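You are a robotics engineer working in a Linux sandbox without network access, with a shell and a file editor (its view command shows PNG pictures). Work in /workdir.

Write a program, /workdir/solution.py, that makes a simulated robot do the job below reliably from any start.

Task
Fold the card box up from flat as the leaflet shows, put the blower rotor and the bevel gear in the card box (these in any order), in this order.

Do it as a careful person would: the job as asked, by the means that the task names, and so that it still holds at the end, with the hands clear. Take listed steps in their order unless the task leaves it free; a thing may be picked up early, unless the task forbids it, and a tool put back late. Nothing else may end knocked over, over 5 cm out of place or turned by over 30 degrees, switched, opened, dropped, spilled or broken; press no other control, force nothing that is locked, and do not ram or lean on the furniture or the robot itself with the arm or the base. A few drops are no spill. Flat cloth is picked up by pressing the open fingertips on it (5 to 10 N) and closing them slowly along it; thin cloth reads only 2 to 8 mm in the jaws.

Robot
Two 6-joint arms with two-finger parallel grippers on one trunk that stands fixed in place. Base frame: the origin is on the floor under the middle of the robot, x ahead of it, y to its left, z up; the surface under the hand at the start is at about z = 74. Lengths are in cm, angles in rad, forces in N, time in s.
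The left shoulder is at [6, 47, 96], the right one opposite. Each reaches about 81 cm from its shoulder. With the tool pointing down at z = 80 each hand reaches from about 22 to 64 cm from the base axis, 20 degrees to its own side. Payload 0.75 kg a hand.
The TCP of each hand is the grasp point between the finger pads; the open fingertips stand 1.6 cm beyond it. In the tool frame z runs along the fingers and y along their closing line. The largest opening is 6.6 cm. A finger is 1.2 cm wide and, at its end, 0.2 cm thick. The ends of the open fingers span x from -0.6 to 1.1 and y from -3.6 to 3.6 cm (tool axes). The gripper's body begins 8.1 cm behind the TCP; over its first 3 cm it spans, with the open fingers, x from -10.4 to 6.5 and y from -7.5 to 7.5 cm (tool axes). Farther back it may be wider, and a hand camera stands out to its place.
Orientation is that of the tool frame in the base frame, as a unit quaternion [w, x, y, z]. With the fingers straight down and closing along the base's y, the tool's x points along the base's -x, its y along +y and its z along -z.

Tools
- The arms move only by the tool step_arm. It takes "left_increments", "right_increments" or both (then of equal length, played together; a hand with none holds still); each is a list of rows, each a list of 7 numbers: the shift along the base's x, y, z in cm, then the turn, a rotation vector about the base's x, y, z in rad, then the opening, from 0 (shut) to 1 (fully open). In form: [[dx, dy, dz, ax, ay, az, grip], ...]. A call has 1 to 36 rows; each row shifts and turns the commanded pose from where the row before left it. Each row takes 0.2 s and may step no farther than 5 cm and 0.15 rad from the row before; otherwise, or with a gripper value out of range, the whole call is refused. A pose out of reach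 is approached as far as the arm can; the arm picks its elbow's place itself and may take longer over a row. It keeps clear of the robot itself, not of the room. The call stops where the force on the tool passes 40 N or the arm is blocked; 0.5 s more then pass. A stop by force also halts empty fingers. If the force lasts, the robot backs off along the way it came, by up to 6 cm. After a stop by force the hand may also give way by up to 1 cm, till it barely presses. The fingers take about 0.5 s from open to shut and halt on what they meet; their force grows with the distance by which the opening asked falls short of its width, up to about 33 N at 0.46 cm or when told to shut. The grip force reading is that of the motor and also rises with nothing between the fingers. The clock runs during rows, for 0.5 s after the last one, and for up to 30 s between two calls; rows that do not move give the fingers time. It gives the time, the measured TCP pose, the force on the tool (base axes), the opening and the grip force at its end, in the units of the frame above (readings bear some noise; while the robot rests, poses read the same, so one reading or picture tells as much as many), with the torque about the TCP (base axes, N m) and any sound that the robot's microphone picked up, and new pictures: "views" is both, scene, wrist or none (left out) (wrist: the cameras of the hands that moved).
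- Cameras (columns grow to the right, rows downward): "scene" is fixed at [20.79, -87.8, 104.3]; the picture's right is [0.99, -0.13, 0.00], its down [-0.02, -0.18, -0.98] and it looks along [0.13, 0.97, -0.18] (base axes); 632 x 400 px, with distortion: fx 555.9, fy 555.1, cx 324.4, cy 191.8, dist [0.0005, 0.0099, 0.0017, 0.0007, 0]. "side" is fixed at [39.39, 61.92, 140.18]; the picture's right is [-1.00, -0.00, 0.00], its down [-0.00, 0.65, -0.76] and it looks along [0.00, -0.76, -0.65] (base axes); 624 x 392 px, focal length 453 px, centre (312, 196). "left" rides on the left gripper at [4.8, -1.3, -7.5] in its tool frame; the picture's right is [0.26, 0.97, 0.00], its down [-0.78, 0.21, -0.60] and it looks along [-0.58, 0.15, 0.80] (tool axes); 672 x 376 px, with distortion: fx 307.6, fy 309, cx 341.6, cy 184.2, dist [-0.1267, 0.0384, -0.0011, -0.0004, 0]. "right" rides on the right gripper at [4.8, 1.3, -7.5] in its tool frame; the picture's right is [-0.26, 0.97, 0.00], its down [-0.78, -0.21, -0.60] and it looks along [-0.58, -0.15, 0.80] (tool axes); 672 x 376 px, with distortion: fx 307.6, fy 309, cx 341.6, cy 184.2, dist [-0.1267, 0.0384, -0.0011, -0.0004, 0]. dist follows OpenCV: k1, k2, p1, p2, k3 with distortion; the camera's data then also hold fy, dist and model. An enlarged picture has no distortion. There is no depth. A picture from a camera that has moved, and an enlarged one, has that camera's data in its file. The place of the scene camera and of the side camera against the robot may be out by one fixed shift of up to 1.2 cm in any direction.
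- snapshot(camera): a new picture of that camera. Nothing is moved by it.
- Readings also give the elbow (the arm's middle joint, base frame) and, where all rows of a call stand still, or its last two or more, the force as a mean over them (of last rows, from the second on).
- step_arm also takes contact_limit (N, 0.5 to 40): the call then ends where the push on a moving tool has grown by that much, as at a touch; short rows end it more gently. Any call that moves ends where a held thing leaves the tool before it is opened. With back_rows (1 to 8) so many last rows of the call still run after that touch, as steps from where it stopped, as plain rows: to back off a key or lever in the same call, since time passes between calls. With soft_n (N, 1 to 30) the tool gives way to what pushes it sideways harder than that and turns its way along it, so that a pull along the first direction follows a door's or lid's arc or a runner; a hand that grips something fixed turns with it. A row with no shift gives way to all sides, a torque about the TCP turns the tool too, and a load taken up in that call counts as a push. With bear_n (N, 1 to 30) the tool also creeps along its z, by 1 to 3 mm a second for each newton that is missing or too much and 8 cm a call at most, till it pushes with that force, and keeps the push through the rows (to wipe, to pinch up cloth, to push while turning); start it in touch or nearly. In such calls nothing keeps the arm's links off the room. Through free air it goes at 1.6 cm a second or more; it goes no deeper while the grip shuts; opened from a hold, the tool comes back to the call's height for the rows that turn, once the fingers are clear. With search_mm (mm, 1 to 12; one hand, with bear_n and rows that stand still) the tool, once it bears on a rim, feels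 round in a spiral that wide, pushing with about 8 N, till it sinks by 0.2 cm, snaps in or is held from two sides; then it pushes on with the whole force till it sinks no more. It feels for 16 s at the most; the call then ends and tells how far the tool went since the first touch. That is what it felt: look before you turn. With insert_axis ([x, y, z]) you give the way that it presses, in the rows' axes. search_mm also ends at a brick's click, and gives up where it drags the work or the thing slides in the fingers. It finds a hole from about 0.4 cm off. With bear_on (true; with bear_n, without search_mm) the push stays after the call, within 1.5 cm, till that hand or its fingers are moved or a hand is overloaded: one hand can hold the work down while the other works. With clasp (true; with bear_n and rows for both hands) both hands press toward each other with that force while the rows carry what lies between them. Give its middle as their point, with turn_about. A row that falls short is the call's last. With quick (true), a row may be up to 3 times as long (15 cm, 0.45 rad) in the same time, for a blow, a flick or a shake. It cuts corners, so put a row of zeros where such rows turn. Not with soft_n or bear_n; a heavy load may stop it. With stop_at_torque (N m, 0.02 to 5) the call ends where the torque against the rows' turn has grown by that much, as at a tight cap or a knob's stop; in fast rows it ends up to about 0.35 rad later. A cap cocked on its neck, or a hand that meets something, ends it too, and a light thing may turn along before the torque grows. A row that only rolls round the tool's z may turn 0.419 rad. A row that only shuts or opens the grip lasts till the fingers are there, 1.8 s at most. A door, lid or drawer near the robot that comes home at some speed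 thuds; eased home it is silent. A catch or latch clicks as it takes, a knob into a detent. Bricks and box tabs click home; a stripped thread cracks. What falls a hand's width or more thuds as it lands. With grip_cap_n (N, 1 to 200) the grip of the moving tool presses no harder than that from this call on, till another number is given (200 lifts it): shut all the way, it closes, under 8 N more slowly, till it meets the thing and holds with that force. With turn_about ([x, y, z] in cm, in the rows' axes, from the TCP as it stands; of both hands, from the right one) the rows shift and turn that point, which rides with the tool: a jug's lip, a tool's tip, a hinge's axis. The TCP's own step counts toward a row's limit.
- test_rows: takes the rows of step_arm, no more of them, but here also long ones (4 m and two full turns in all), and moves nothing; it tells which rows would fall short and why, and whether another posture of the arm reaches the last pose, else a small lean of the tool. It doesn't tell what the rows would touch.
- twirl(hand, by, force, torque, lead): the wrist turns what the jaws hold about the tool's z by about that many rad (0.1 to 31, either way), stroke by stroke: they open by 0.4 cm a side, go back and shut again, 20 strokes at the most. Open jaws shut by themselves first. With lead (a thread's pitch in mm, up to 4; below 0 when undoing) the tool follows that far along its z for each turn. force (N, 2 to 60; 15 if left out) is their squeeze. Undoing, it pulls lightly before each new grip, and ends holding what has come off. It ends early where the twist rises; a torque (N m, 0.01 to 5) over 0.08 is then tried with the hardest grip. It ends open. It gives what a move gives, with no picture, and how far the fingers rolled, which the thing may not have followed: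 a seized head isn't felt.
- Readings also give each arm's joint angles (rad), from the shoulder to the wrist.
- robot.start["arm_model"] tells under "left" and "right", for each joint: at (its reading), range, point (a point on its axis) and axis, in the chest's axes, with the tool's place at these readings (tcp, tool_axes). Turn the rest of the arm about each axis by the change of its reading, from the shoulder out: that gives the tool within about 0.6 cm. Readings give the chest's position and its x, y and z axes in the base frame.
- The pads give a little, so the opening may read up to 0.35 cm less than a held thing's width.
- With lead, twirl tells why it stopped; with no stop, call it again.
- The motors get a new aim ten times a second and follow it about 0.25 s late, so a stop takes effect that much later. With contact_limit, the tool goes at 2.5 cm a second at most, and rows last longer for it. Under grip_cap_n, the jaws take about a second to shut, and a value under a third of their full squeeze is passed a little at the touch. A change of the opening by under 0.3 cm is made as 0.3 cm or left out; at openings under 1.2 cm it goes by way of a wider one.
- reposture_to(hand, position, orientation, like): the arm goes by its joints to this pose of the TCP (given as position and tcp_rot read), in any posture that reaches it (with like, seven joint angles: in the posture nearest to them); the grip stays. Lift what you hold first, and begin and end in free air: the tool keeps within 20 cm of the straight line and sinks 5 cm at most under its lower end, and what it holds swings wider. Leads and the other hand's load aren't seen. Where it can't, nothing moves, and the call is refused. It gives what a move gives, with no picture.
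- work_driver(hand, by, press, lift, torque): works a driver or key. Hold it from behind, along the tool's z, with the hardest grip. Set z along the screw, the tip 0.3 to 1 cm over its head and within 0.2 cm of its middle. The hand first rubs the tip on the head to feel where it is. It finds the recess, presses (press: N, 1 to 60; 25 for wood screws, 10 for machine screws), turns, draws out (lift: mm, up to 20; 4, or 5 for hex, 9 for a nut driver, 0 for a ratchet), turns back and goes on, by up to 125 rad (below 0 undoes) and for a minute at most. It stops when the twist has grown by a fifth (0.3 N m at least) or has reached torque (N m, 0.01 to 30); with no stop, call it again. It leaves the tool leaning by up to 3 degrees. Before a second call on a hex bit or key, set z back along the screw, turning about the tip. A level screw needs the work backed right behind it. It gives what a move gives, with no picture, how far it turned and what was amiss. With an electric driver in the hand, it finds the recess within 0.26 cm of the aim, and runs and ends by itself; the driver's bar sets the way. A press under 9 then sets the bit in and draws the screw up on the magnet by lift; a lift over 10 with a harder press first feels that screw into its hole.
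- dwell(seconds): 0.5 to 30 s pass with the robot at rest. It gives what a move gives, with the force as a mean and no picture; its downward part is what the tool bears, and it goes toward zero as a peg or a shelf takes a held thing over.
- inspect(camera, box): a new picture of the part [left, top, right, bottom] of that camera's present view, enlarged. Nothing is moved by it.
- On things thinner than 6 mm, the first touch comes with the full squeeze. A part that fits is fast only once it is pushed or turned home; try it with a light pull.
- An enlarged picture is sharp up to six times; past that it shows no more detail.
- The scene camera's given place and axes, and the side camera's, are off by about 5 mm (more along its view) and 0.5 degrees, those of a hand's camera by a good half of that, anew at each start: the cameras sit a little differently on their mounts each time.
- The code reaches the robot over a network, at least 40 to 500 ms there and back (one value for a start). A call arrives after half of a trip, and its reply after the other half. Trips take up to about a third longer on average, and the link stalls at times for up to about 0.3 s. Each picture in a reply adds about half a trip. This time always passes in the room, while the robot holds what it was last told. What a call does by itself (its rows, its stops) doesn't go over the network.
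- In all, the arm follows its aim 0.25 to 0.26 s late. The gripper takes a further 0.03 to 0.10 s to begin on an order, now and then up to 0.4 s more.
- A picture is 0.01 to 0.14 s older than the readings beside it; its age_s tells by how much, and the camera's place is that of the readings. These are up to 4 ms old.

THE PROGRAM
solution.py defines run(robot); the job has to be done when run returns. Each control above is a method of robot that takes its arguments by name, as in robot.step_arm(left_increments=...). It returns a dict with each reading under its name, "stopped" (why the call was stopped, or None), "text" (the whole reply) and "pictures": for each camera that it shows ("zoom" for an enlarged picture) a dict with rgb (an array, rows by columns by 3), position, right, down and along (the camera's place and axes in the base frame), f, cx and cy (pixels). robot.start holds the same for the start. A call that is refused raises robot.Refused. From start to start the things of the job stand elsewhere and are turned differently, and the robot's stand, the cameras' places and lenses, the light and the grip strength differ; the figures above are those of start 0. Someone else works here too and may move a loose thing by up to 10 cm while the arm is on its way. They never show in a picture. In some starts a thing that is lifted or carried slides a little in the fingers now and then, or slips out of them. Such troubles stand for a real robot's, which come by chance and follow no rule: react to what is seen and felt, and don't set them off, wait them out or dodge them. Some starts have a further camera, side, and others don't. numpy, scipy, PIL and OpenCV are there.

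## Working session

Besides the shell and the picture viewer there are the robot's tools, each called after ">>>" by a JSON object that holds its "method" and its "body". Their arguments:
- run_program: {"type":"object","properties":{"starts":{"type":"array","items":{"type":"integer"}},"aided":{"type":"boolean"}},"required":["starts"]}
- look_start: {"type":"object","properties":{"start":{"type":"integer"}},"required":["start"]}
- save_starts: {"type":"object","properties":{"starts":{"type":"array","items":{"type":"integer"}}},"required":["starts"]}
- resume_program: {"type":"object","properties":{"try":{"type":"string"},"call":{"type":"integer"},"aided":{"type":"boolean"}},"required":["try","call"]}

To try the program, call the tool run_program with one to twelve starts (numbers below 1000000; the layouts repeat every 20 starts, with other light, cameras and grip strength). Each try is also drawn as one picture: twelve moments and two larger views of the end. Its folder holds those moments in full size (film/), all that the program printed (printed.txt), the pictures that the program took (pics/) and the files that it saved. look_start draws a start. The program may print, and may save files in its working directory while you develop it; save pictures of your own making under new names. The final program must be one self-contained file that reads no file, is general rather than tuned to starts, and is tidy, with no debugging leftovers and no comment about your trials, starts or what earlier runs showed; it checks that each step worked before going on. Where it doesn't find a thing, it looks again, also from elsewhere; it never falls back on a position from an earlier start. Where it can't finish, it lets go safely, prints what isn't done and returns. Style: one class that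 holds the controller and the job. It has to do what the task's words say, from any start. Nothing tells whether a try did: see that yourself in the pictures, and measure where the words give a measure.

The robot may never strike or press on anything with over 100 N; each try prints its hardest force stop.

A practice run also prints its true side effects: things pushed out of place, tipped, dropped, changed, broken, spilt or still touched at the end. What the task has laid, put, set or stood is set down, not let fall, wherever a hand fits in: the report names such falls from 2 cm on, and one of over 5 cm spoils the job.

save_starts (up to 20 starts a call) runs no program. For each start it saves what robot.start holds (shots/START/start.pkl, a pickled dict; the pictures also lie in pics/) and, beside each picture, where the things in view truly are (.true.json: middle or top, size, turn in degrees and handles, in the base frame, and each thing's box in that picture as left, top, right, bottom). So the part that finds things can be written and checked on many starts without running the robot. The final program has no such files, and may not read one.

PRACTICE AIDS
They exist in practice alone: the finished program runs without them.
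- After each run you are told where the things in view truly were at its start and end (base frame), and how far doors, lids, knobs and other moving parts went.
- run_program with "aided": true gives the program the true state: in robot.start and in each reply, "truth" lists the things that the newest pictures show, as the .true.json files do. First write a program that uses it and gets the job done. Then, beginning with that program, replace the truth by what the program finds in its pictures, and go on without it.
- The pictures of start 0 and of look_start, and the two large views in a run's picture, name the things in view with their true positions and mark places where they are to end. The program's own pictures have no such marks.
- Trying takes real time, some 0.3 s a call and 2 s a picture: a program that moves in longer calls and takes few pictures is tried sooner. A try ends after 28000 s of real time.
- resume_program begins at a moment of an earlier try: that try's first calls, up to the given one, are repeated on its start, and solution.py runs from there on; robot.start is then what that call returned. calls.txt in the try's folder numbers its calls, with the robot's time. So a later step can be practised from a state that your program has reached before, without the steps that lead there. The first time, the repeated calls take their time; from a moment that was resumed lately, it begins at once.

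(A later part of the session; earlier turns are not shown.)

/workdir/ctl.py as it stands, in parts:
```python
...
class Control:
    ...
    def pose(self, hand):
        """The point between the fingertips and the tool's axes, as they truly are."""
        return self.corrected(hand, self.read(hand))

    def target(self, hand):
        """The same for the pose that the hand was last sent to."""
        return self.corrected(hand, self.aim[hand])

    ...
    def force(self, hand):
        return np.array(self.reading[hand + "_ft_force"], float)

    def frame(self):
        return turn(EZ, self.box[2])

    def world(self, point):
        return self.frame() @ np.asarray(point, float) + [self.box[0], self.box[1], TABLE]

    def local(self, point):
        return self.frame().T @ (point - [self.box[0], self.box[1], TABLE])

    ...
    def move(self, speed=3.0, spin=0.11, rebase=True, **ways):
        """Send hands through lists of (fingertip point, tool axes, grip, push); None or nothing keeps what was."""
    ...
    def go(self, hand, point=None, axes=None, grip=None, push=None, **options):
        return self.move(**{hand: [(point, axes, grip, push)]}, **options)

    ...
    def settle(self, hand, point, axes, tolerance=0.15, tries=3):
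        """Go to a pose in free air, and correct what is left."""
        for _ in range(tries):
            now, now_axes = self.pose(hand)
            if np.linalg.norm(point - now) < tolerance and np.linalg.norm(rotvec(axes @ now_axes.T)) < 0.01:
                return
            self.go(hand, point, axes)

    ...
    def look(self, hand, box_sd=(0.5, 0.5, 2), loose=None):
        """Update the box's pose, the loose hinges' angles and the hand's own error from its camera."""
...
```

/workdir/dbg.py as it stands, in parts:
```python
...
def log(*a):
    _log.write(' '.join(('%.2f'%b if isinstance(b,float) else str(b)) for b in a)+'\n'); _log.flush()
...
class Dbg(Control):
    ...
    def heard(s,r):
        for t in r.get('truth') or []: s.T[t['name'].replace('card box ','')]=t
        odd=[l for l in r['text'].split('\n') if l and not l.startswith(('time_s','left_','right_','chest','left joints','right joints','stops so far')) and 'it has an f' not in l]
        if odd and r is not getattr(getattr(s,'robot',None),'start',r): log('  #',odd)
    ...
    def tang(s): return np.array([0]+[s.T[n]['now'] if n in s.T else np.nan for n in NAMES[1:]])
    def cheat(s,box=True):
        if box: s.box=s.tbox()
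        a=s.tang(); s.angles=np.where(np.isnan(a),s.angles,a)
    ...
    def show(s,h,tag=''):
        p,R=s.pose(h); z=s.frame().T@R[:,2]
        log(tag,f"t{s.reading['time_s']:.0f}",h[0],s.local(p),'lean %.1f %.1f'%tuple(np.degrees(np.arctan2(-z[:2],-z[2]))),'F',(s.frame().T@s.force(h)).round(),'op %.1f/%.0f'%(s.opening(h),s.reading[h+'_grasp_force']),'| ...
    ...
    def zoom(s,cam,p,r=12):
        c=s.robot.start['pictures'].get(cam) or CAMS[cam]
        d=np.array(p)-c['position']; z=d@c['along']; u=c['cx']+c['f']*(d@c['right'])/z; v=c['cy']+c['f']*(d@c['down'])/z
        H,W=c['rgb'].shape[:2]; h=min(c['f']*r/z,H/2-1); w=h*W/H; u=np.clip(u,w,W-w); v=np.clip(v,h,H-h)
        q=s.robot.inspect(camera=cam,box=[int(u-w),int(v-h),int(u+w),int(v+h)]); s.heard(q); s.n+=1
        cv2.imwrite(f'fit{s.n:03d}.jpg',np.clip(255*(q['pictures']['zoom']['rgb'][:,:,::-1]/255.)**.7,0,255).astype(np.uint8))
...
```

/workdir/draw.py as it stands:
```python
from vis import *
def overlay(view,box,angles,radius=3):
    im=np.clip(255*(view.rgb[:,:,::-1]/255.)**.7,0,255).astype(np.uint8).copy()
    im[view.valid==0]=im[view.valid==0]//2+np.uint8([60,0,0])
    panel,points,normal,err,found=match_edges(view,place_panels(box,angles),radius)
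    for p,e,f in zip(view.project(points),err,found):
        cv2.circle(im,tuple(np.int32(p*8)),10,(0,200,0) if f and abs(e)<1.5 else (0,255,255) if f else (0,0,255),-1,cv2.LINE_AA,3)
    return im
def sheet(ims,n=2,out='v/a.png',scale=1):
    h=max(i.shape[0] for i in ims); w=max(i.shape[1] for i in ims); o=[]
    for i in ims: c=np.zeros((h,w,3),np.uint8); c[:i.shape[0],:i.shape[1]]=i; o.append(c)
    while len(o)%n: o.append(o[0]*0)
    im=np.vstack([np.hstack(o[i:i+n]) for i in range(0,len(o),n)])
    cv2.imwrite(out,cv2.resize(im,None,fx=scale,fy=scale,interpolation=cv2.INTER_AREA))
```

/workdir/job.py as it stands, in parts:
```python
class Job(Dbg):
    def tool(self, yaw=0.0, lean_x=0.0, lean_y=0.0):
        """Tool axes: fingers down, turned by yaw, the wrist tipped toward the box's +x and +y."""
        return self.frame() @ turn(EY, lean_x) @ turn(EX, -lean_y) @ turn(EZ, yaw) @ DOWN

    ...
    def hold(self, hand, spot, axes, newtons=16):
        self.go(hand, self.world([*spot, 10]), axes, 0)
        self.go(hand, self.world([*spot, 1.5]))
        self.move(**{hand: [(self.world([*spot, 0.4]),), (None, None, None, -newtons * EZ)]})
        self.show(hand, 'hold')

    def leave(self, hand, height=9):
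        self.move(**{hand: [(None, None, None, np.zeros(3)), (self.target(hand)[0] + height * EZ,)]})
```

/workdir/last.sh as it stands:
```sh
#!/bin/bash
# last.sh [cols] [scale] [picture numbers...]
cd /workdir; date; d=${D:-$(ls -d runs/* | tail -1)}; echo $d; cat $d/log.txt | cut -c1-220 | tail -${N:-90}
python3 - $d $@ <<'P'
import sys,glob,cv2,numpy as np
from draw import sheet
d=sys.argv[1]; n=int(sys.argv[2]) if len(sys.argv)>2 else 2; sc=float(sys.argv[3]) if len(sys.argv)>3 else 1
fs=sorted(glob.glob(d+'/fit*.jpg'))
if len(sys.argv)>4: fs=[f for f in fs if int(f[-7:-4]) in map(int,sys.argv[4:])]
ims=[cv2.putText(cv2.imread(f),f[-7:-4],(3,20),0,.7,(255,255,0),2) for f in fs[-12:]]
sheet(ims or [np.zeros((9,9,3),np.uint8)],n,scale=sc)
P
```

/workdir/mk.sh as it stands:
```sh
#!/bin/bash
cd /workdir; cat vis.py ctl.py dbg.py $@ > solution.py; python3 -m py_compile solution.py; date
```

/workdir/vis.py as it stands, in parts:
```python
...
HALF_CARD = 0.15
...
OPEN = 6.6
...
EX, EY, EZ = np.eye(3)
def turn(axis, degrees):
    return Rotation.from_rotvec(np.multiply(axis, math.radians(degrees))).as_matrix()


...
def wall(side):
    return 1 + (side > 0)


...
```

>>> {"method": "run_program", "body": {"starts": [10], "aided": true}}

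```text
start 10: the program ran to its end; ended at 54 s after 43 calls; force stops 0; side effects: none; picture: runs/030_start10/film.png
truly, at the start (base frame, cm): card box middle [35.0, 14.2, 74.1], turned -90.0 degrees; blower rotor middle [31.6, -16.5, 75.7], turned -112.0 degrees; card box inside top [35.4, 14.2, 74.3], turned -90.0 degrees; bevel gear middle [39.0, -19.6, 75.6], turned -112.0 degrees; card box left back ear middle [44.8, 27.6, 74.1], turned to 0.0 degrees (shut 90.0, open 0.0); card box left outer wall middle [35.1, 28.2, 74.1], turned to 0.0 degrees (shut 90.0, open 0.0); card box left wall top middle [35.1, 31.7, 74.1], turned to 0.0 degrees (shut 90.0, open 0.0); card box back wall middle [44.9, 14.2, 74.1], turned to 0.0 degrees (shut 90.0, open 0.0); card box left inner wall middle [35.1, 35.1, 74.1], turned to 0.0 degrees (shut 90.0, open 0.0); card box right inner wall middle [35.0, -6.7, 74.1], turned to 0.0 degrees (shut 90.0, open 0.0); order tray middle [35.3, -18.0, 74.6], turned -112.0 degrees; card box right wall top middle [35.0, -3.3, 74.1], turned to 0.0 degrees (shut 90.0, open 0.0); card box right outer wall middle [35.0, 0.2, 74.1], turned to 0.0 degrees (shut 90.0, open 0.0); card box left front ear middle [25.4, 27.7, 74.1], turned to 0.0 degrees (shut 90.0, open 0.0); card box right front ear middle [25.3, 0.7, 74.1], turned to 0.0 degrees (shut 90.0, open 0.0); card box right back ear middle [44.7, 0.7, 74.1], turned to 0.0 degrees (shut 90.0, open 0.0)
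truly, at the end (base frame, cm): card box middle [33.0, 14.5, 74.1], turned -87.0 degrees; blower rotor middle [31.6, -16.5, 75.7], turned -112.0 degrees; card box inside top [33.4, 14.5, 74.3], turned -87.0 degrees; bevel gear middle [39.0, -19.6, 75.6], turned -112.0 degrees; card box back wall middle [42.8, 15.0, 74.2], turned to 0.0 degrees (shut 90.0, open 0.0); card box right back ear middle [43.3, 1.5, 74.2], turned to 0.3 degrees (shut 90.0, open 0.0); card box left back ear middle [42.0, 28.4, 74.2], turned to 0.1 degrees (shut 90.0, open 0.0); card box right outer wall middle [33.6, 0.5, 74.2], turned to 0.0 degrees (shut 90.0, open 0.0); card box left outer wall middle [32.3, 28.5, 74.2], turned to 0.0 degrees (shut 90.0, open 0.0); card box right wall top middle [33.8, -3.0, 74.2], turned to -0.0 degrees (shut 90.0, open 0.0); card box front wall middle [23.2, 14.1, 74.2], turned to 0.0 degrees (shut 90.0, open 0.0); card box left wall top middle [32.2, 32.0, 74.2], turned to -0.0 degrees (shut 90.0, open 0.0); card box right inner wall middle [33.9, -6.4, 74.2], turned to 0.0 degrees (shut 90.0, open 0.0); card box right front ear middle [23.9, 0.6, 74.2], turned to 0.0 degrees (shut 90.0, open 0.0); card box left inner wall middle [32.0, 35.4, 74.2], turned to -0.0 degrees (shut 90.0, open 0.0); card box left front ear middle [22.7, 27.5, 74.2], turned to 0.0 degrees (shut 90.0, open 0.0)
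truly, parts that move: card box left back ear turns from 90 (shut) to 0 (open) degrees: 0 at the start, 0 to 0.1 on the way, 0.1 at the end; card box left outer wall turns from 90 (shut) to 0 (open) degrees: 0 at the start, 0 to 0.1 on the way, 0 at the end; card box left wall top turns from 90 (shut) to 0 (open) degrees: 0 at the start, 0 to 0 on the way, -0 at the end; card box back wall turns from 90 (shut) to 0 (open) degrees: 0 at the start, 0 to 8.3 on the way, 0 at the end; card box left inner wall turns from 90 (shut) to 0 (open) degrees: 0 at the start, 0 to 0 on the way, -0 at the end; card box right inner wall turns from 90 (shut) to 0 (open) degrees: 0 at the start, 0 to 0 on the way, 0 at the end; card box right wall top turns from 90 (shut) to 0 (open) degrees: 0 at the start, 0 to 0 on the way, -0 at the end; card box right outer wall turns from 90 (shut) to 0 (open) degrees: 0 at the start, 0 to 0.1 on the way, 0 at the end
```

```bash
cd /workdir; N=120 ./last.sh 2 1 3 4 5 6 10 11 12 13
```

```text
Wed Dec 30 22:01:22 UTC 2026
runs/030_start10
 look1 l 1.00 110 box [35.09 14.33 -0.45] d [-0.09 -0.13  0.  ] w [-2.8 -0.2  3.2] 
 look2 l 0.99 79 box [35.08 14.36 -0.39] d [-0.08 -0.21 -0.  ] w [-2.8 -0.1  3.1] 
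down t13 l [10.04  0.03  0.12] lean 2.5 0.3 F [ 0.  0. 24.] op 6.5/0 |  box[35.  14.2  0. ] t0
0 t15 l [10.    0.03  0.1 ] lean 2.2 0.5 F [ 6. -3. 14.] op 6.2/0 |  box[35.1 14.2  0. ] t0
1 t16 l [9.95 0.04 0.11] lean 2.2 0.5 F [ 5. -3. 14.] op 6.1/5 |  box[35.1 14.2  0. ] t0
2 t18 l [9.93 0.04 0.14] lean 1.7 0.6 F [ 1. -0. 12.] op 6.0/13 | B0 box[35.1 14.2  0. ] t0
1.50 t19 l [9.92 0.05 0.2 ] lean 0.6 0.6 F [ 7. -5. 12.] op 6.0/13 | B2 box[35.1 14.2  0. ] t0
4 t21 l [9.85 0.1  0.37] lean -1.8 0.6 F [ 7. -5. 11.] op 5.9/13 | B4 box[35.  14.2  0. ] t0
10 t23 l [9.56 0.35 0.67] lean -6.7 0.6 F [ 7. -5. 12.] op 5.6/8 | B8 box[34.6 14.3  1. ] t0
 look8 l 1.00 92 box [34.44 14.41  1.32] d [-0.13 -0.25 -0.11] w [-2.1  0.2  3.1] 
 look9 l 1.00 88 box [34.43 14.4   1.24] d [-0.11 -0.23 -0.16] w [-1.9  0.2  3.4] 
down t40 l [10.04  0.01  0.  ] lean 2.9 0.4 F [ 0. -0. 21.] op 6.5/0 |  box[34.3 14.3  1. ] t0
0 t42 l [ 9.96  0.03 -0.01] lean 2.5 0.5 F [ 8. -6. 12.] op 6.4/3 |  box[34.4 14.3  1. ] t0
1 t43 l [ 9.89  0.06 -0.03] lean 2.6 0.4 F [ 8. -6. 11.] op 6.1/4 |  box[34.4 14.3  1. ] t0
2 t44 l [9.84 0.12 0.04] lean 1.9 0.4 F [ 9. -6. 11.] op 5.8/5 | B1 box[34.3 14.4  1. ] t0
3 t46 l [9.83 0.12 0.04] lean 2.0 0.5 F [ 7. -4. 11.] op 5.8/13 | B1 box[34.3 14.4  1. ] t0
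1.50 t48 l [9.75 0.2  0.09] lean 0.9 0.3 F [ 7. -5. 12.] op 5.7/12 | B2 box[34.1 14.4  1. ] t0
4 t50 l [9.69 0.29 0.27] lean -1.7 0.4 F [ 8. -6. 12.] op 5.5/13 | B4 box[34.  14.5  2. ] t0
10 t51 l [9.19 0.46 0.46] lean -6.6 0.0 F [ 5. -4. 12.] op 5.2/0 |  box[33.4 14.6  2. ] t0
```

View /workdir/v/a.png

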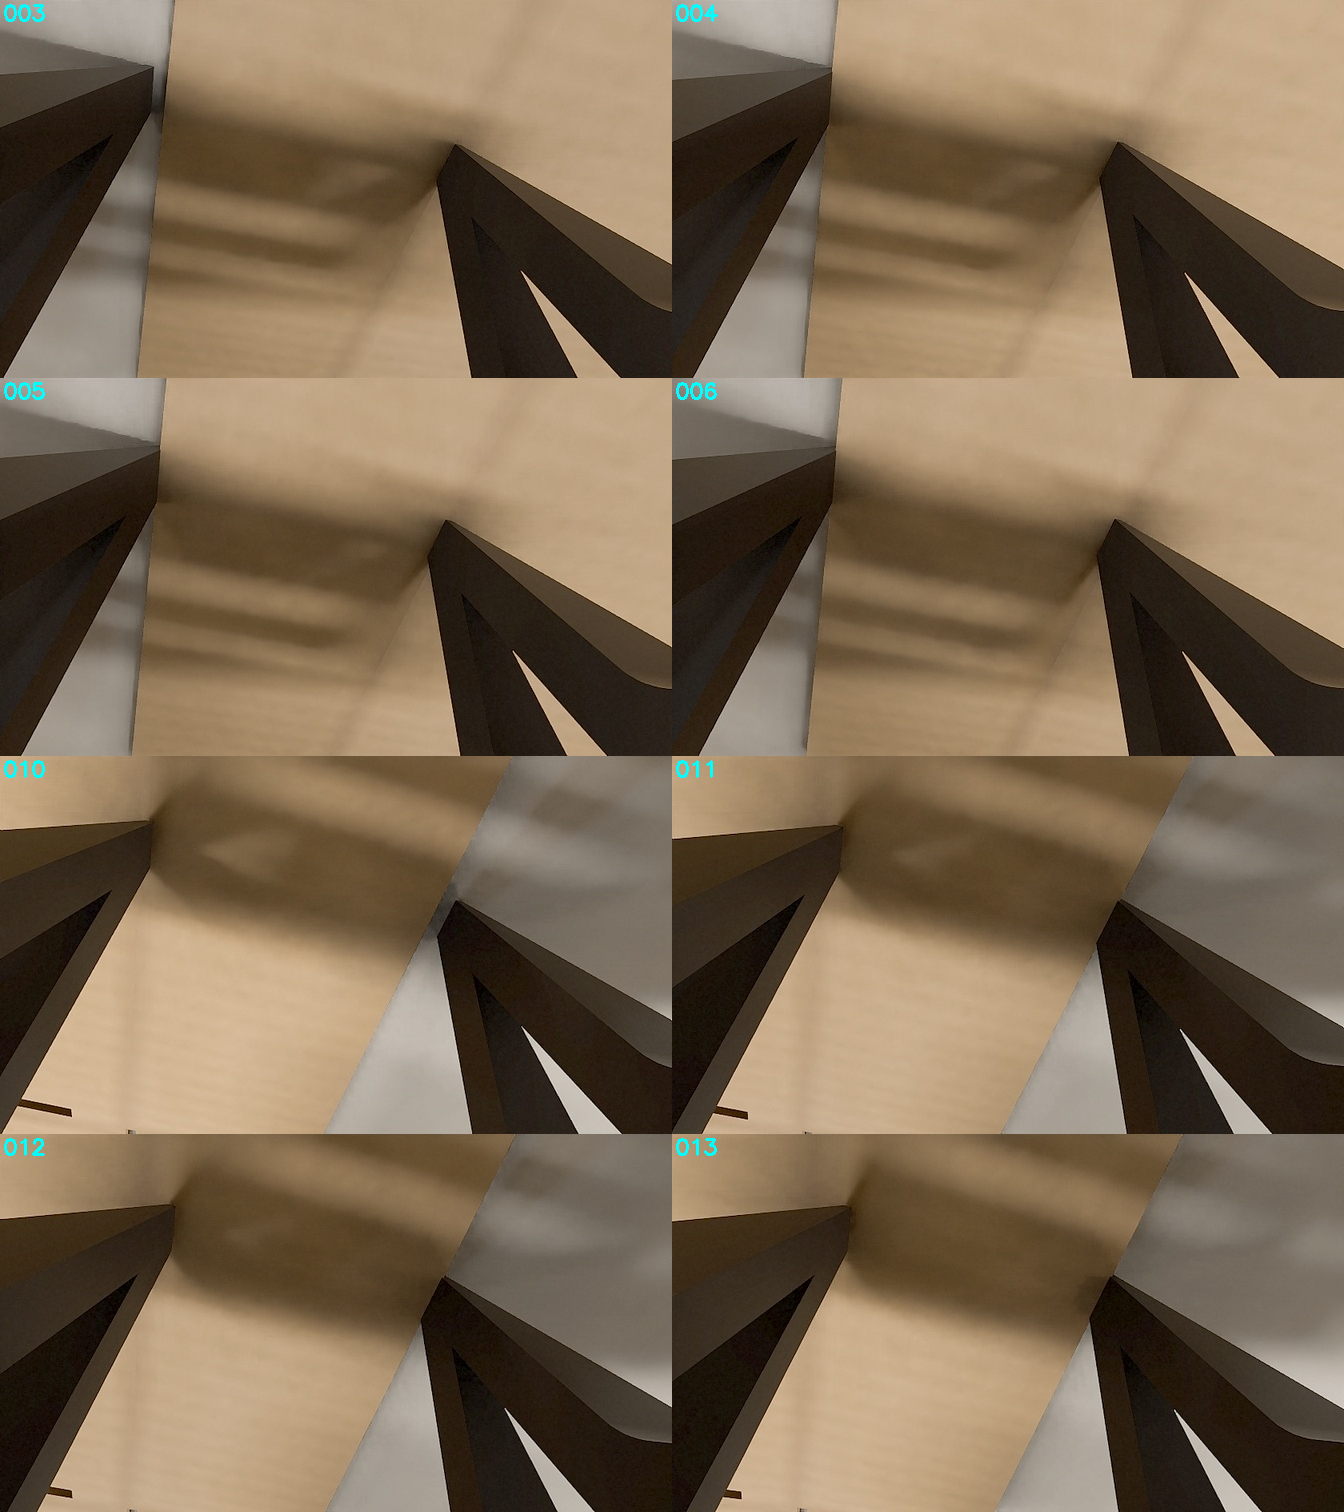

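```bash
cd /workdir; cat > e13.py <<'E'
def run_(robot):
    self=x=Job(robot); x.cheat(); hand='left'; W=x.world
    for s,cap,N,lean,arc in ((1,7,20,2.8,(1.5,4,8,12)),(1,5,20,2.8,(1.5,4,8,12)),(1,7,26,2.8,(6,12)),(1,10,26,2.8,(1.5,4,8,12)),(1,7,14,2.8,(1.5,4,8,12)),(1,7,22,2.8,(1.5,4,8,13,19,25,31))):
        log('==',s,cap,N,lean,arc)
        out,hinge,length=s*EX,np.array([6.65*s,0,.15]),6.25
        axis = self.frame() @ np.cross(out, EZ)
        axes = turn(axis, -lean) @ self.tool(90)
        spot = hinge + out * (length + 0.2 - OPEN / 2)
        self.go(hand, self.world(spot + 2.5 * EZ), axes, 1)
        self.look(hand, (0.7, 0.7, 2))
        self.settle(hand, self.world(spot + 0.6 * EZ), axes, 0.1)
        self.move(**{hand: [(self.world(spot), axes), (None, None, None, -N * EZ)]})
        self.show(hand, 'down')
        point, axes = self.target(hand)
        opening = OPEN
        for step in range(4):
            opening -= 0.35
            self.go(hand, point, axes, opening / OPEN, grip_cap_n=cap, rebase=False)
            self.show(hand, step)
            if self.opening(hand) > opening + 0.12:
                break
            axes = turn(axis, 0.3) @ axes
        pivot, grip = self.world(hinge), (self.opening(hand) - 0.6) / OPEN
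        x.move(rebase=False,left=[(pivot + turn(axis, a) @ (point - pivot), turn(axis, a) @ axes, grip) for a in arc]); x.show(hand,'up')
        x.reading=robot.dwell(seconds=1.5); x.heard(x.reading); x.show(hand,'wait')
        self.move(**{hand: [(None, None, 1, np.zeros(3)), (None, None, 1), (self.target(hand)[0] + 2 * EZ , None, 1)]}, grip_cap_n=200); x.cheat()
E
./mk.sh job.py e13.py
```

```text
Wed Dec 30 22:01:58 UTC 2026
```

>>> {"method": "run_program", "body": {"starts": [10], "aided": true}}

```text
start 10: the program ran to its end; ended at 89 s after 60 calls; force stops 0; side effects: none; picture: runs/031_start10/film.png
truly, at the start (base frame, cm): card box middle [35.0, 14.2, 74.1], turned -90.0 degrees; blower rotor middle [31.6, -16.5, 75.7], turned -112.0 degrees; card box inside top [35.4, 14.2, 74.3], turned -90.0 degrees; bevel gear middle [39.0, -19.6, 75.6], turned -112.0 degrees; card box left back ear middle [44.8, 27.6, 74.1], turned to 0.0 degrees (shut 90.0, open 0.0); card box left outer wall middle [35.1, 28.2, 74.1], turned to 0.0 degrees (shut 90.0, open 0.0); card box left wall top middle [35.1, 31.7, 74.1], turned to 0.0 degrees (shut 90.0, open 0.0); card box back wall middle [44.9, 14.2, 74.1], turned to 0.0 degrees (shut 90.0, open 0.0); card box left inner wall middle [35.1, 35.1, 74.1], turned to 0.0 degrees (shut 90.0, open 0.0); card box right inner wall middle [35.0, -6.7, 74.1], turned to 0.0 degrees (shut 90.0, open 0.0); order tray middle [35.3, -18.0, 74.6], turned -112.0 degrees; card box right wall top middle [35.0, -3.3, 74.1], turned to 0.0 degrees (shut 90.0, open 0.0); card box right outer wall middle [35.0, 0.2, 74.1], turned to 0.0 degrees (shut 90.0, open 0.0); card box left front ear middle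 [25.4, 27.7, 74.1], turned to 0.0 degrees (shut 90.0, open 0.0); card box right front ear middle [25.3, 0.7, 74.1], turned to 0.0 degrees (shut 90.0, open 0.0); card box right back ear middle [44.7, 0.7, 74.1], turned to 0.0 degrees (shut 90.0, open 0.0)
truly, at the end (base frame, cm): card box middle [31.7, 15.2, 75.6], turned -85.0 degrees; blower rotor middle [31.6, -16.5, 75.7], turned -112.0 degrees; card box inside top [32.1, 15.3, 75.8], turned -85.0 degrees; bevel gear middle [39.0, -19.6, 75.6], turned -112.0 degrees; card box back wall middle [41.5, 16.1, 75.9], turned to 1.2 degrees (shut 90.0, open 0.0); card box left back ear middle [40.1, 29.5, 76.4], turned to 0.0 degrees (shut 90.0, open 0.0); card box right back ear middle [42.6, 2.7, 75.6], turned to 1.0 degrees (shut 90.0, open 0.0); card box left outer wall middle [30.5, 29.2, 76.1], turned to 0.2 degrees (shut 90.0, open 0.0); card box right outer wall middle [33.0, 1.3, 75.2], turned to 0.7 degrees (shut 90.0, open 0.0); card box front wall middle [22.0, 14.3, 75.3], turned to -0.0 degrees (shut 90.0, open 0.0); card box left wall top middle [30.1, 32.6, 76.2], turned to -0.0 degrees (shut 90.0, open 0.0); card box right wall top middle [33.3, -2.2, 75.2], turned to 0.0 degrees (shut 90.0, open 0.0); card box left inner wall middle [29.8, 36.0, 76.3], turned to -0.0 degrees (shut 90.0, open 0.0); card box left front ear middle [20.9, 27.8, 75.8], turned to -0.0 degrees (shut 90.0, open 0.0); card box right inner wall middle [33.6, -5.6, 75.1], turned to -0.0 degrees (shut 90.0, open 0.0); card box right front ear middle [23.3, 0.9, 74.9], turned to 0.1 degrees (shut 90.0, open 0.0)
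truly, parts that move: card box left back ear turns from 90 (shut) to 0 (open) degrees: 0 at the start, 0 to 0 on the way, 0 at the end; card box left outer wall turns from 90 (shut) to 0 (open) degrees: 0 at the start, 0 to 0.2 on the way, 0.2 at the end; card box left wall top turns from 90 (shut) to 0 (open) degrees: 0 at the start, 0 to 0 on the way, -0 at the end; card box back wall turns from 90 (shut) to 0 (open) degrees: 0 at the start, 0 to 11.2 on the way, 1.2 at the end; card box left inner wall turns from 90 (shut) to 0 (open) degrees: 0 at the start, 0 to 0 on the way, -0 at the end; card box right inner wall turns from 90 (shut) to 0 (open) degrees: 0 at the start, 0 to 0 on the way, -0 at the end; card box right wall top turns from 90 (shut) to 0 (open) degrees: 0 at the start, 0 to 0 on the way, 0 at the end; card box right outer wall turns from 90 (shut) to 0 (open) degrees: 0 at the start, 0 to 0.7 on the way, 0.7 at the end
```

```bash
cd /workdir; N=120 ./last.sh 2 1 3 | grep -v look
```

```text
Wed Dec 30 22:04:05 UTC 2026
runs/031_start10
== 1 7 20 2.80 (1.5, 4, 8, 12)
down t7 l [9.86 0.12 0.07] lean 2.6 -0.2 F [ 0.  2. 25.] op 6.6/0 |  box[35.1 14.2  0. ] t0
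0 t8 l [9.86 0.11 0.07] lean 2.8 -0.2 F [-6.  6. 24.] op 6.5/6 |  box[35.1 14.2  0. ] t0
up t10 l [9.43 0.35 0.68] lean -7.8 -0.1 F [ 9. -7. 13.] op 6.3/5 | B10 box[34.7 14.2  1. ] t0
wait t12 l [9.41 0.36 0.68] lean -7.8 -0.1 F [ 9. -5. 13.] op 6.3/5 | B10 box[34.7 14.2  1. ] t0
== 1 5 20 2.80 (1.5, 4, 8, 12)
down t21 l [9.85 0.15 0.14] lean 2.7 -0.1 F [-3.  2. 19.] op 6.5/0 |  box[34.6 14.2  1. ] t0
0 t22 l [9.82 0.16 0.13] lean 2.8 -0.2 F [-2.  2. 21.] op 6.4/4 |  box[34.6 14.2  1. ] t0
up t24 l [9.36 0.42 0.74] lean -7.9 -0.2 F [ 8. -5. 11.] op 6.0/5 | B10 box[34.2 14.4  2. ] t0
wait t26 l [9.35 0.43 0.74] lean -8.1 -0.0 F [ 8. -6. 12.] op 6.0/5 | B10 box[34.1 14.4  2. ] t0
== 1 7 26 2.80 (6, 12)
down t35 l [9.79 0.13 0.15] lean 2.5 0.3 F [ 4. -1. 27.] op 6.6/0 |  box[34.  14.3  2. ] t0
0 t36 l [9.67 0.09 0.13] lean 2.8 0.2 F [ 2. -2. 28.] op 6.3/2 |  box[34.  14.3  2. ] t0
1 t38 l [9.64 0.1  0.16] lean 2.2 0.3 F [ 8. -6. 19.] op 6.3/7 | B0 box[34.  14.3  2. ] t0
up t40 l [9.16 0.51 0.73] lean -8.3 0.0 F [ 8. -7. 17.] op 6.2/6 | B10 box[33.4 14.5  4. ] t0
wait t42 l [9.14 0.52 0.74] lean -8.4 0.1 F [10. -6. 17.] op 6.2/6 | B10 box[33.4 14.5  4. ] t0
== 1 10 26 2.80 (1.5, 4, 8, 12)
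down t50 l [9.75 0.26 0.15] lean 2.8 -0.2 F [ 7. -3. 35.] op 6.6/0 |  box[33.3 14.5  4. ] t0
0 t51 l [9.67 0.25 0.15] lean 3.1 -0.1 F [ 5. -3. 36.] op 6.4/5 |  box[33.3 14.5  4. ] t0
up t53 l [9.41 0.37 0.79] lean -8.2 -0.0 F [ 9. -9. 20.] op 6.3/8 | B11 box[33.  14.5  5. ] t0
wait t56 l [9.41 0.38 0.79] lean -8.2 -0.0 F [ 9. -7. 20.] op 6.3/8 | B11 box[33.  14.5  5. ] t0
== 1 7 14 2.80 (1.5, 4, 8, 12)
down t64 l [9.88 0.05 0.1 ] lean 2.6 0.1 F [ 2. -2. 19.] op 6.6/0 |  box[32.9 14.5  5. ] t0
0 t66 l [9.78 0.05 0.11] lean 2.8 0.1 F [-1.  1. 18.] op 6.3/5 |  box[33.  14.5  5. ] t0
1 t67 l [9.77 0.05 0.12] lean 2.6 0.2 F [ 6. -3. 12.] op 6.3/5 |  box[33.  14.5  5. ] t0
up t69 l [9.59 0.12 0.75] lean -9.0 0.0 F [ 6. -6.  7.] op 5.8/0 |  box[32.7 14.6  5. ] t0
wait t71 l [9.58 0.12 0.75] lean -9.0 0.0 F [ 6. -6.  7.] op 5.8/0 |  box[32.7 14.6  5. ] t0
== 1 7 22 2.80 (1.5, 4, 8, 13, 19, 25, 31)
down t79 l [9.84 0.01 0.13] lean 2.8 0.2 F [ 3. -0. 25.] op 6.6/0 |  box[32.5 14.6  5. ] t0
0 t80 l [9.75 0.01 0.1 ] lean 3.0 0.2 F [ 1.  1. 26.] op 6.3/2 |  box[32.5 14.6  5. ] t0
1 t82 l [9.73 0.01 0.14] lean 2.5 0.1 F [ 5. -4. 18.] op 6.3/7 | B0 box[32.5 14.6  5. ] t0
up t84 l [8.92 0.2  1.53] lean -24.3 0.3 F [ 4. -6. 17.] op 5.5/0 | B1 box[32.  14.7  7. ] t1
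wait t87 l [8.96 0.2  1.57] lean -24.6 0.4 F [ 6. -5. 16.] op 5.6/0 | B1 box[32.  14.7  7. ] t0
```

View /workdir/runs/031_start10/film.png

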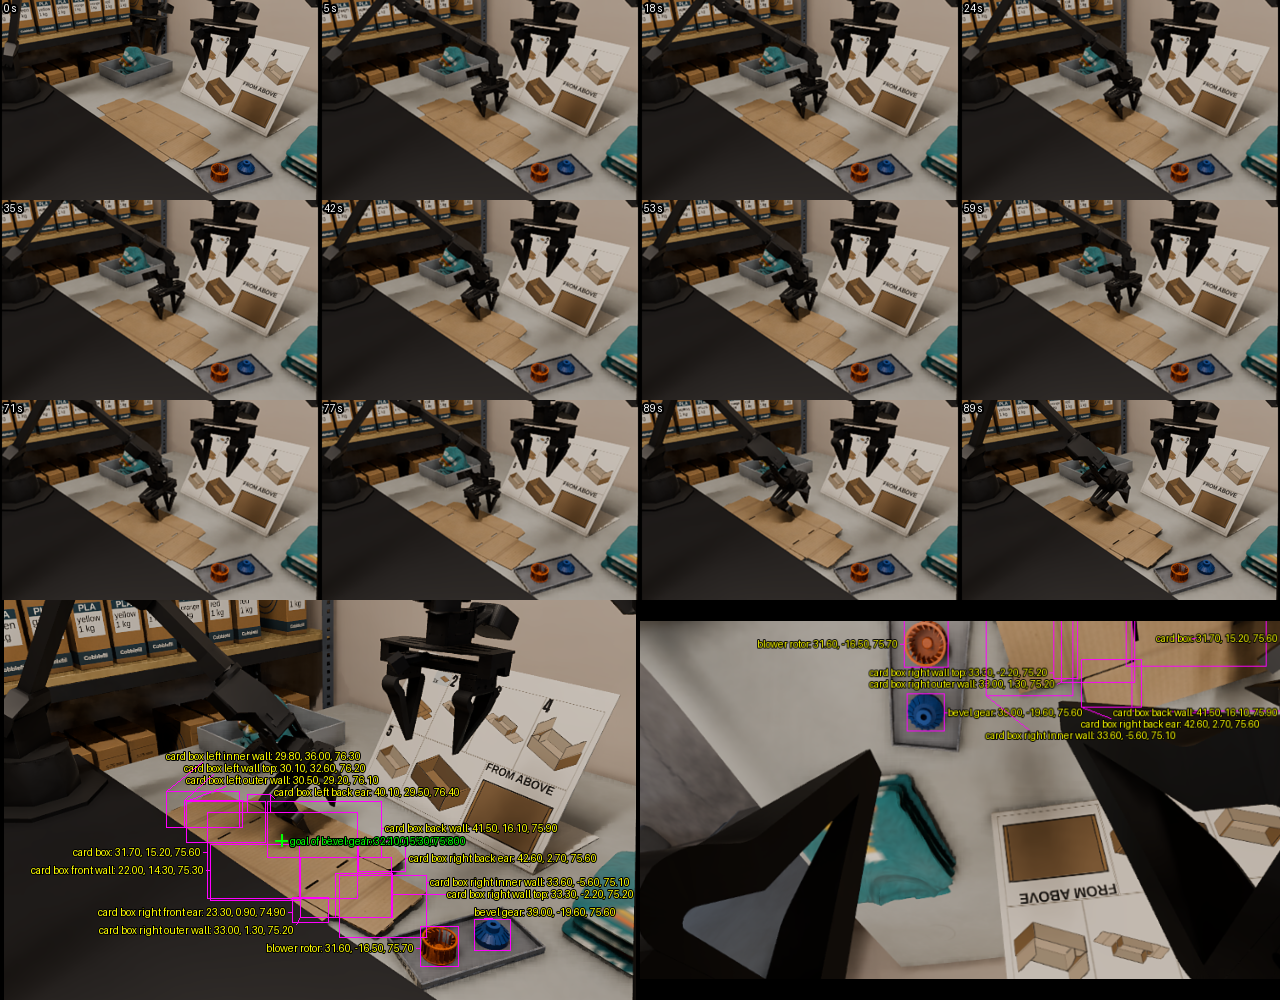

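```bash
cd /workdir; cat > e14.py <<'E'
def lift(x,h,hinge,out,length,axes,index,push=7,top=60,down=4,fast=6):
    W=x.world; out=np.array(out,float); hinge=np.array([*hinge,HALF_CARD]); o=x.frame()@out
    def O(): 
        y=axes[:,1]; return -y*np.sign(y@o)*OPEN/2
    def P(r,z): return W(hinge+out*r+(z-HALF_CARD)*EZ)+O()
    x.go(h,P(length+.5,6),axes,1); x.look(h,(.7,.7,2),{index:3})
    x.go(h,P(length+.5,2.2),axes); x.look(h,(.2,.2,.5))
    x.settle(h,P(length+.45,.6),axes)
    x.move(**{h:[(P(length+.45,0),axes),(None,None,None,-down*EZ),(P(length,0),None,None,-down*EZ-push*o),(None,)]},rebase=False)
    x.show(h,'edge'); log('  r',(x.local(x.pose(h)[0]-O())-hinge)@out)
    arc=[(P(length*math.cos(a),length*math.sin(a)),None,None,-push*(o*math.cos(a)+EZ*math.sin(a))) for a in np.radians([2,5,9,*np.arange(14,top+1,fast)])]
    x.move(**{h:arc},rebase=False); x.show(h,'up'); x.zoom('scene',W([0,0,3]),14)
    x.move(**{h:[(None,None,None,np.zeros(3)),(P(length+1.5,length+1),)]}); x.show(h,'rel')
    x.angles[index]=25; x.look(h,(.7,.7,2),{index:15})
    return P
def run_(robot):
    x=Job(robot); x.cheat(); h='left'; W=x.world
    x.go(h,W([0,8,12]),x.tool(90))
    for s in (1,-1):
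        x.hold('right',(-2.5*s,-7),x.tool(-90,0,-32),24)
        for k in range(2):
            P=lift(x,h,(6.65*s,2.5),(s,0,0),6.25,x.tool(90,6*s,0),wall(s))
            if x.tang()[wall(s)]>12: break
        x.cheat(); a0=x.angles[wall(s)]
        if a0<8: return
        x.go(h,P(7,1.5)); x.go(h,P(6.25*math.cos(math.radians(a0))+.3,.7)); x.show(h,'start')
        drop=6.25*math.sin(math.radians(a0))-.7
        way=[P(6.25*math.cos(math.radians(a))-.5,6.25*math.sin(math.radians(a))-drop) for a in np.linspace(a0,62,6)]
        x.move(speed=1,left=[(p,) for p in way]); x.show(h,'62')
        x.go(h,P(-3,3.9),speed=1.5); x.show(h,'over'); x.zoom('scene',W([0,0,3]),14)
        for z in (2.5,1.5,1,.6):
            x.go(h,P(-4.2,z),speed=1.5); x.show(h,z)
            if x.force(h)[2]>12: break
        x.zoom('scene',W([0,0,3]),14)
        x.move(left=[(P(-3.5,4),),(P(0,9),),(P(2,11),)]); x.show(h,'rel')
        x.leave('right'); x.cheat(); x.look(h,(.5,.5,2),{wall(s):10})
E
./mk.sh job.py e14.py
```

```text
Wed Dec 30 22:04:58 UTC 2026
```

>>> {"method": "run_program", "body": {"starts": [10], "aided": true}}

```text
start 10: the program ran to its end; ended at 37 s after 26 calls; force stops 0; side effects: om box is still touched; picture: runs/032_start10/film.png
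truly, at the start (base frame, cm): card box middle [35.0, 14.2, 74.1], turned -90.0 degrees; blower rotor middle [31.6, -16.5, 75.7], turned -112.0 degrees; card box inside top [35.4, 14.2, 74.3], turned -90.0 degrees; bevel gear middle [39.0, -19.6, 75.6], turned -112.0 degrees; card box left back ear middle [44.8, 27.6, 74.1], turned to 0.0 degrees (shut 90.0, open 0.0); card box left outer wall middle [35.1, 28.2, 74.1], turned to 0.0 degrees (shut 90.0, open 0.0); card box left wall top middle [35.1, 31.7, 74.1], turned to 0.0 degrees (shut 90.0, open 0.0); card box back wall middle [44.9, 14.2, 74.1], turned to 0.0 degrees (shut 90.0, open 0.0); card box left inner wall middle [35.1, 35.1, 74.1], turned to 0.0 degrees (shut 90.0, open 0.0); card box right inner wall middle [35.0, -6.7, 74.1], turned to 0.0 degrees (shut 90.0, open 0.0); order tray middle [35.3, -18.0, 74.6], turned -112.0 degrees; card box right wall top middle [35.0, -3.3, 74.1], turned to 0.0 degrees (shut 90.0, open 0.0); card box right outer wall middle [35.0, 0.2, 74.1], turned to 0.0 degrees (shut 90.0, open 0.0); card box left front ear middle [25.4, 27.7, 74.1], turned to 0.0 degrees (shut 90.0, open 0.0); card box right front ear middle [25.3, 0.7, 74.1], turned to 0.0 degrees (shut 90.0, open 0.0); card box right back ear middle [44.7, 0.7, 74.1], turned to 0.0 degrees (shut 90.0, open 0.0)
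truly, at the end (base frame, cm): card box middle [32.7, 13.7, 74.1], turned -81.0 degrees; blower rotor middle [31.6, -16.6, 75.7], turned -112.0 degrees; card box inside top [33.1, 13.7, 74.3], turned -81.0 degrees; bevel gear middle [39.0, -19.6, 75.6], turned -112.0 degrees; card box right outer wall middle [34.7, -0.2, 74.2], turned to 0.0 degrees (shut 90.0, open 0.0); card box right front ear middle [25.1, -1.1, 74.2], turned to 0.0 degrees (shut 90.0, open 0.0); card box right wall top middle [35.3, -3.6, 74.2], turned to -0.0 degrees (shut 90.0, open 0.0); card box back wall middle [42.4, 15.1, 74.2], turned to 0.0 degrees (shut 90.0, open 0.0); card box front wall middle [23.0, 12.2, 74.2], turned to 0.1 degrees (shut 90.0, open 0.0); card box right inner wall middle [35.8, -7.0, 74.2], turned to 0.0 degrees (shut 90.0, open 0.0); card box right back ear middle [44.2, 1.8, 74.2], turned to 0.0 degrees (shut 90.0, open 0.0); card box left back ear middle [40.2, 28.4, 74.2], turned to 0.0 degrees (shut 90.0, open 0.0); card box left outer wall middle [30.6, 27.5, 74.2], turned to 0.0 degrees (shut 90.0, open 0.0); card box left wall top middle [30.1, 31.0, 74.2], turned to -0.0 degrees (shut 90.0, open 0.0); card box left front ear middle [21.1, 25.6, 74.2], turned to 0.0 degrees (shut 90.0, open 0.0); order tray middle [35.3, -18.1, 74.6], turned -112.0 degrees
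truly, parts that move: card box left back ear turns from 90 (shut) to 0 (open) degrees: 0 at the start, 0 to 0 on the way, 0 at the end; card box left outer wall turns from 90 (shut) to 0 (open) degrees: 0 at the start, 0 to 0.1 on the way, 0 at the end; card box left wall top turns from 90 (shut) to 0 (open) degrees: 0 at the start, 0 to 0 on the way, -0 at the end; card box back wall turns from 90 (shut) to 0 (open) degrees: 0 at the start, 0 to 0.1 on the way, 0 at the end; card box left inner wall turns from 90 (shut) to 0 (open) degrees: 0 at the start, 0 to 0 on the way, -0 at the end; card box right inner wall turns from 90 (shut) to 0 (open) degrees: 0 at the start, 0 to 0 on the way, 0 at the end; card box right wall top turns from 90 (shut) to 0 (open) degrees: 0 at the start, 0 to 0 on the way, -0 at the end; card box right outer wall turns from 90 (shut) to 0 (open) degrees: 0 at the start, 0 to 0 on the way, 0 at the end
```

```bash
cd /workdir; N=120 ./last.sh 3 .6
```

```text
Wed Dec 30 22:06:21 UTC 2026
runs/032_start10
hold t11 r [-2.82 -7.6   0.46] lean 1.1 -33.3 F [ 9. 14. 22.] op 0.0/25 |  box[34.7 13.7  0. ] t0
 look1 l 1.00 107 box [34.8  14.13 -0.68] d [0.1  0.04 0.01] w [-2.8 -0.3  2.6] B1
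 look2 l 1.00 92 box [34.82 14.12 -0.7 ] d [0.07 0.05 0.03] w [-2.7 -0.5  2.6] B1
edge t18 l [9.3  2.68 0.47] lean 7.1 0.2 F [15. -2.  3.] op 6.6/0 |  box[34.4 13.5  1. ] t0
  r 5.93
up t21 l [5.11 2.33 4.28] lean 9.1 -0.9 F [ 6. -5. -3.] op 6.6/0 |  box[33.5 13.6  5. ] t0
rel t23 l [11.22  2.77  7.5 ] lean 6.2 0.2 F [-7.  5.  0.] op 6.6/0 |  box[33.5 13.6  5. ] t0
 look4 l 0.99 100 box [33.86 14.12  3.12] d [0.24 0.05 0.05] w [-2.8 -0.4  1.8] B1
 look5 l 1.00 103 box [33.93 14.17  2.88] d [0.23 0.04 0.02] w [-2.8 -0.5  1.8] B1
 look6 l 1.00 92 box [33.89 14.19  2.9 ] d [ 0.32  0.01 -0.02] w [-2.6 -0.6  1.9] B1
edge t31 l [9.14 2.9  0.46] lean 7.5 -0.8 F [12. -1. -0.] op 6.6/0 |  box[33.2 13.6  6. ] t0
  r 5.78
up t34 l [5.14 2.39 4.82] lean 8.8 -1.3 F [ 7. -5. -1.] op 6.6/0 |  box[32.7 13.7  9. ] t0
rel t36 l [11.18  2.7   7.77] lean 6.0 0.1 F [-7.  6. -0.] op 6.6/0 |  box[32.7 13.7  9. ] t0
 look8 l 1.00 112 box [33.16 14.41  6.31] d [ 0.45 -0.03  0.04] w [-2.7 -0.3  1.2] B1
```

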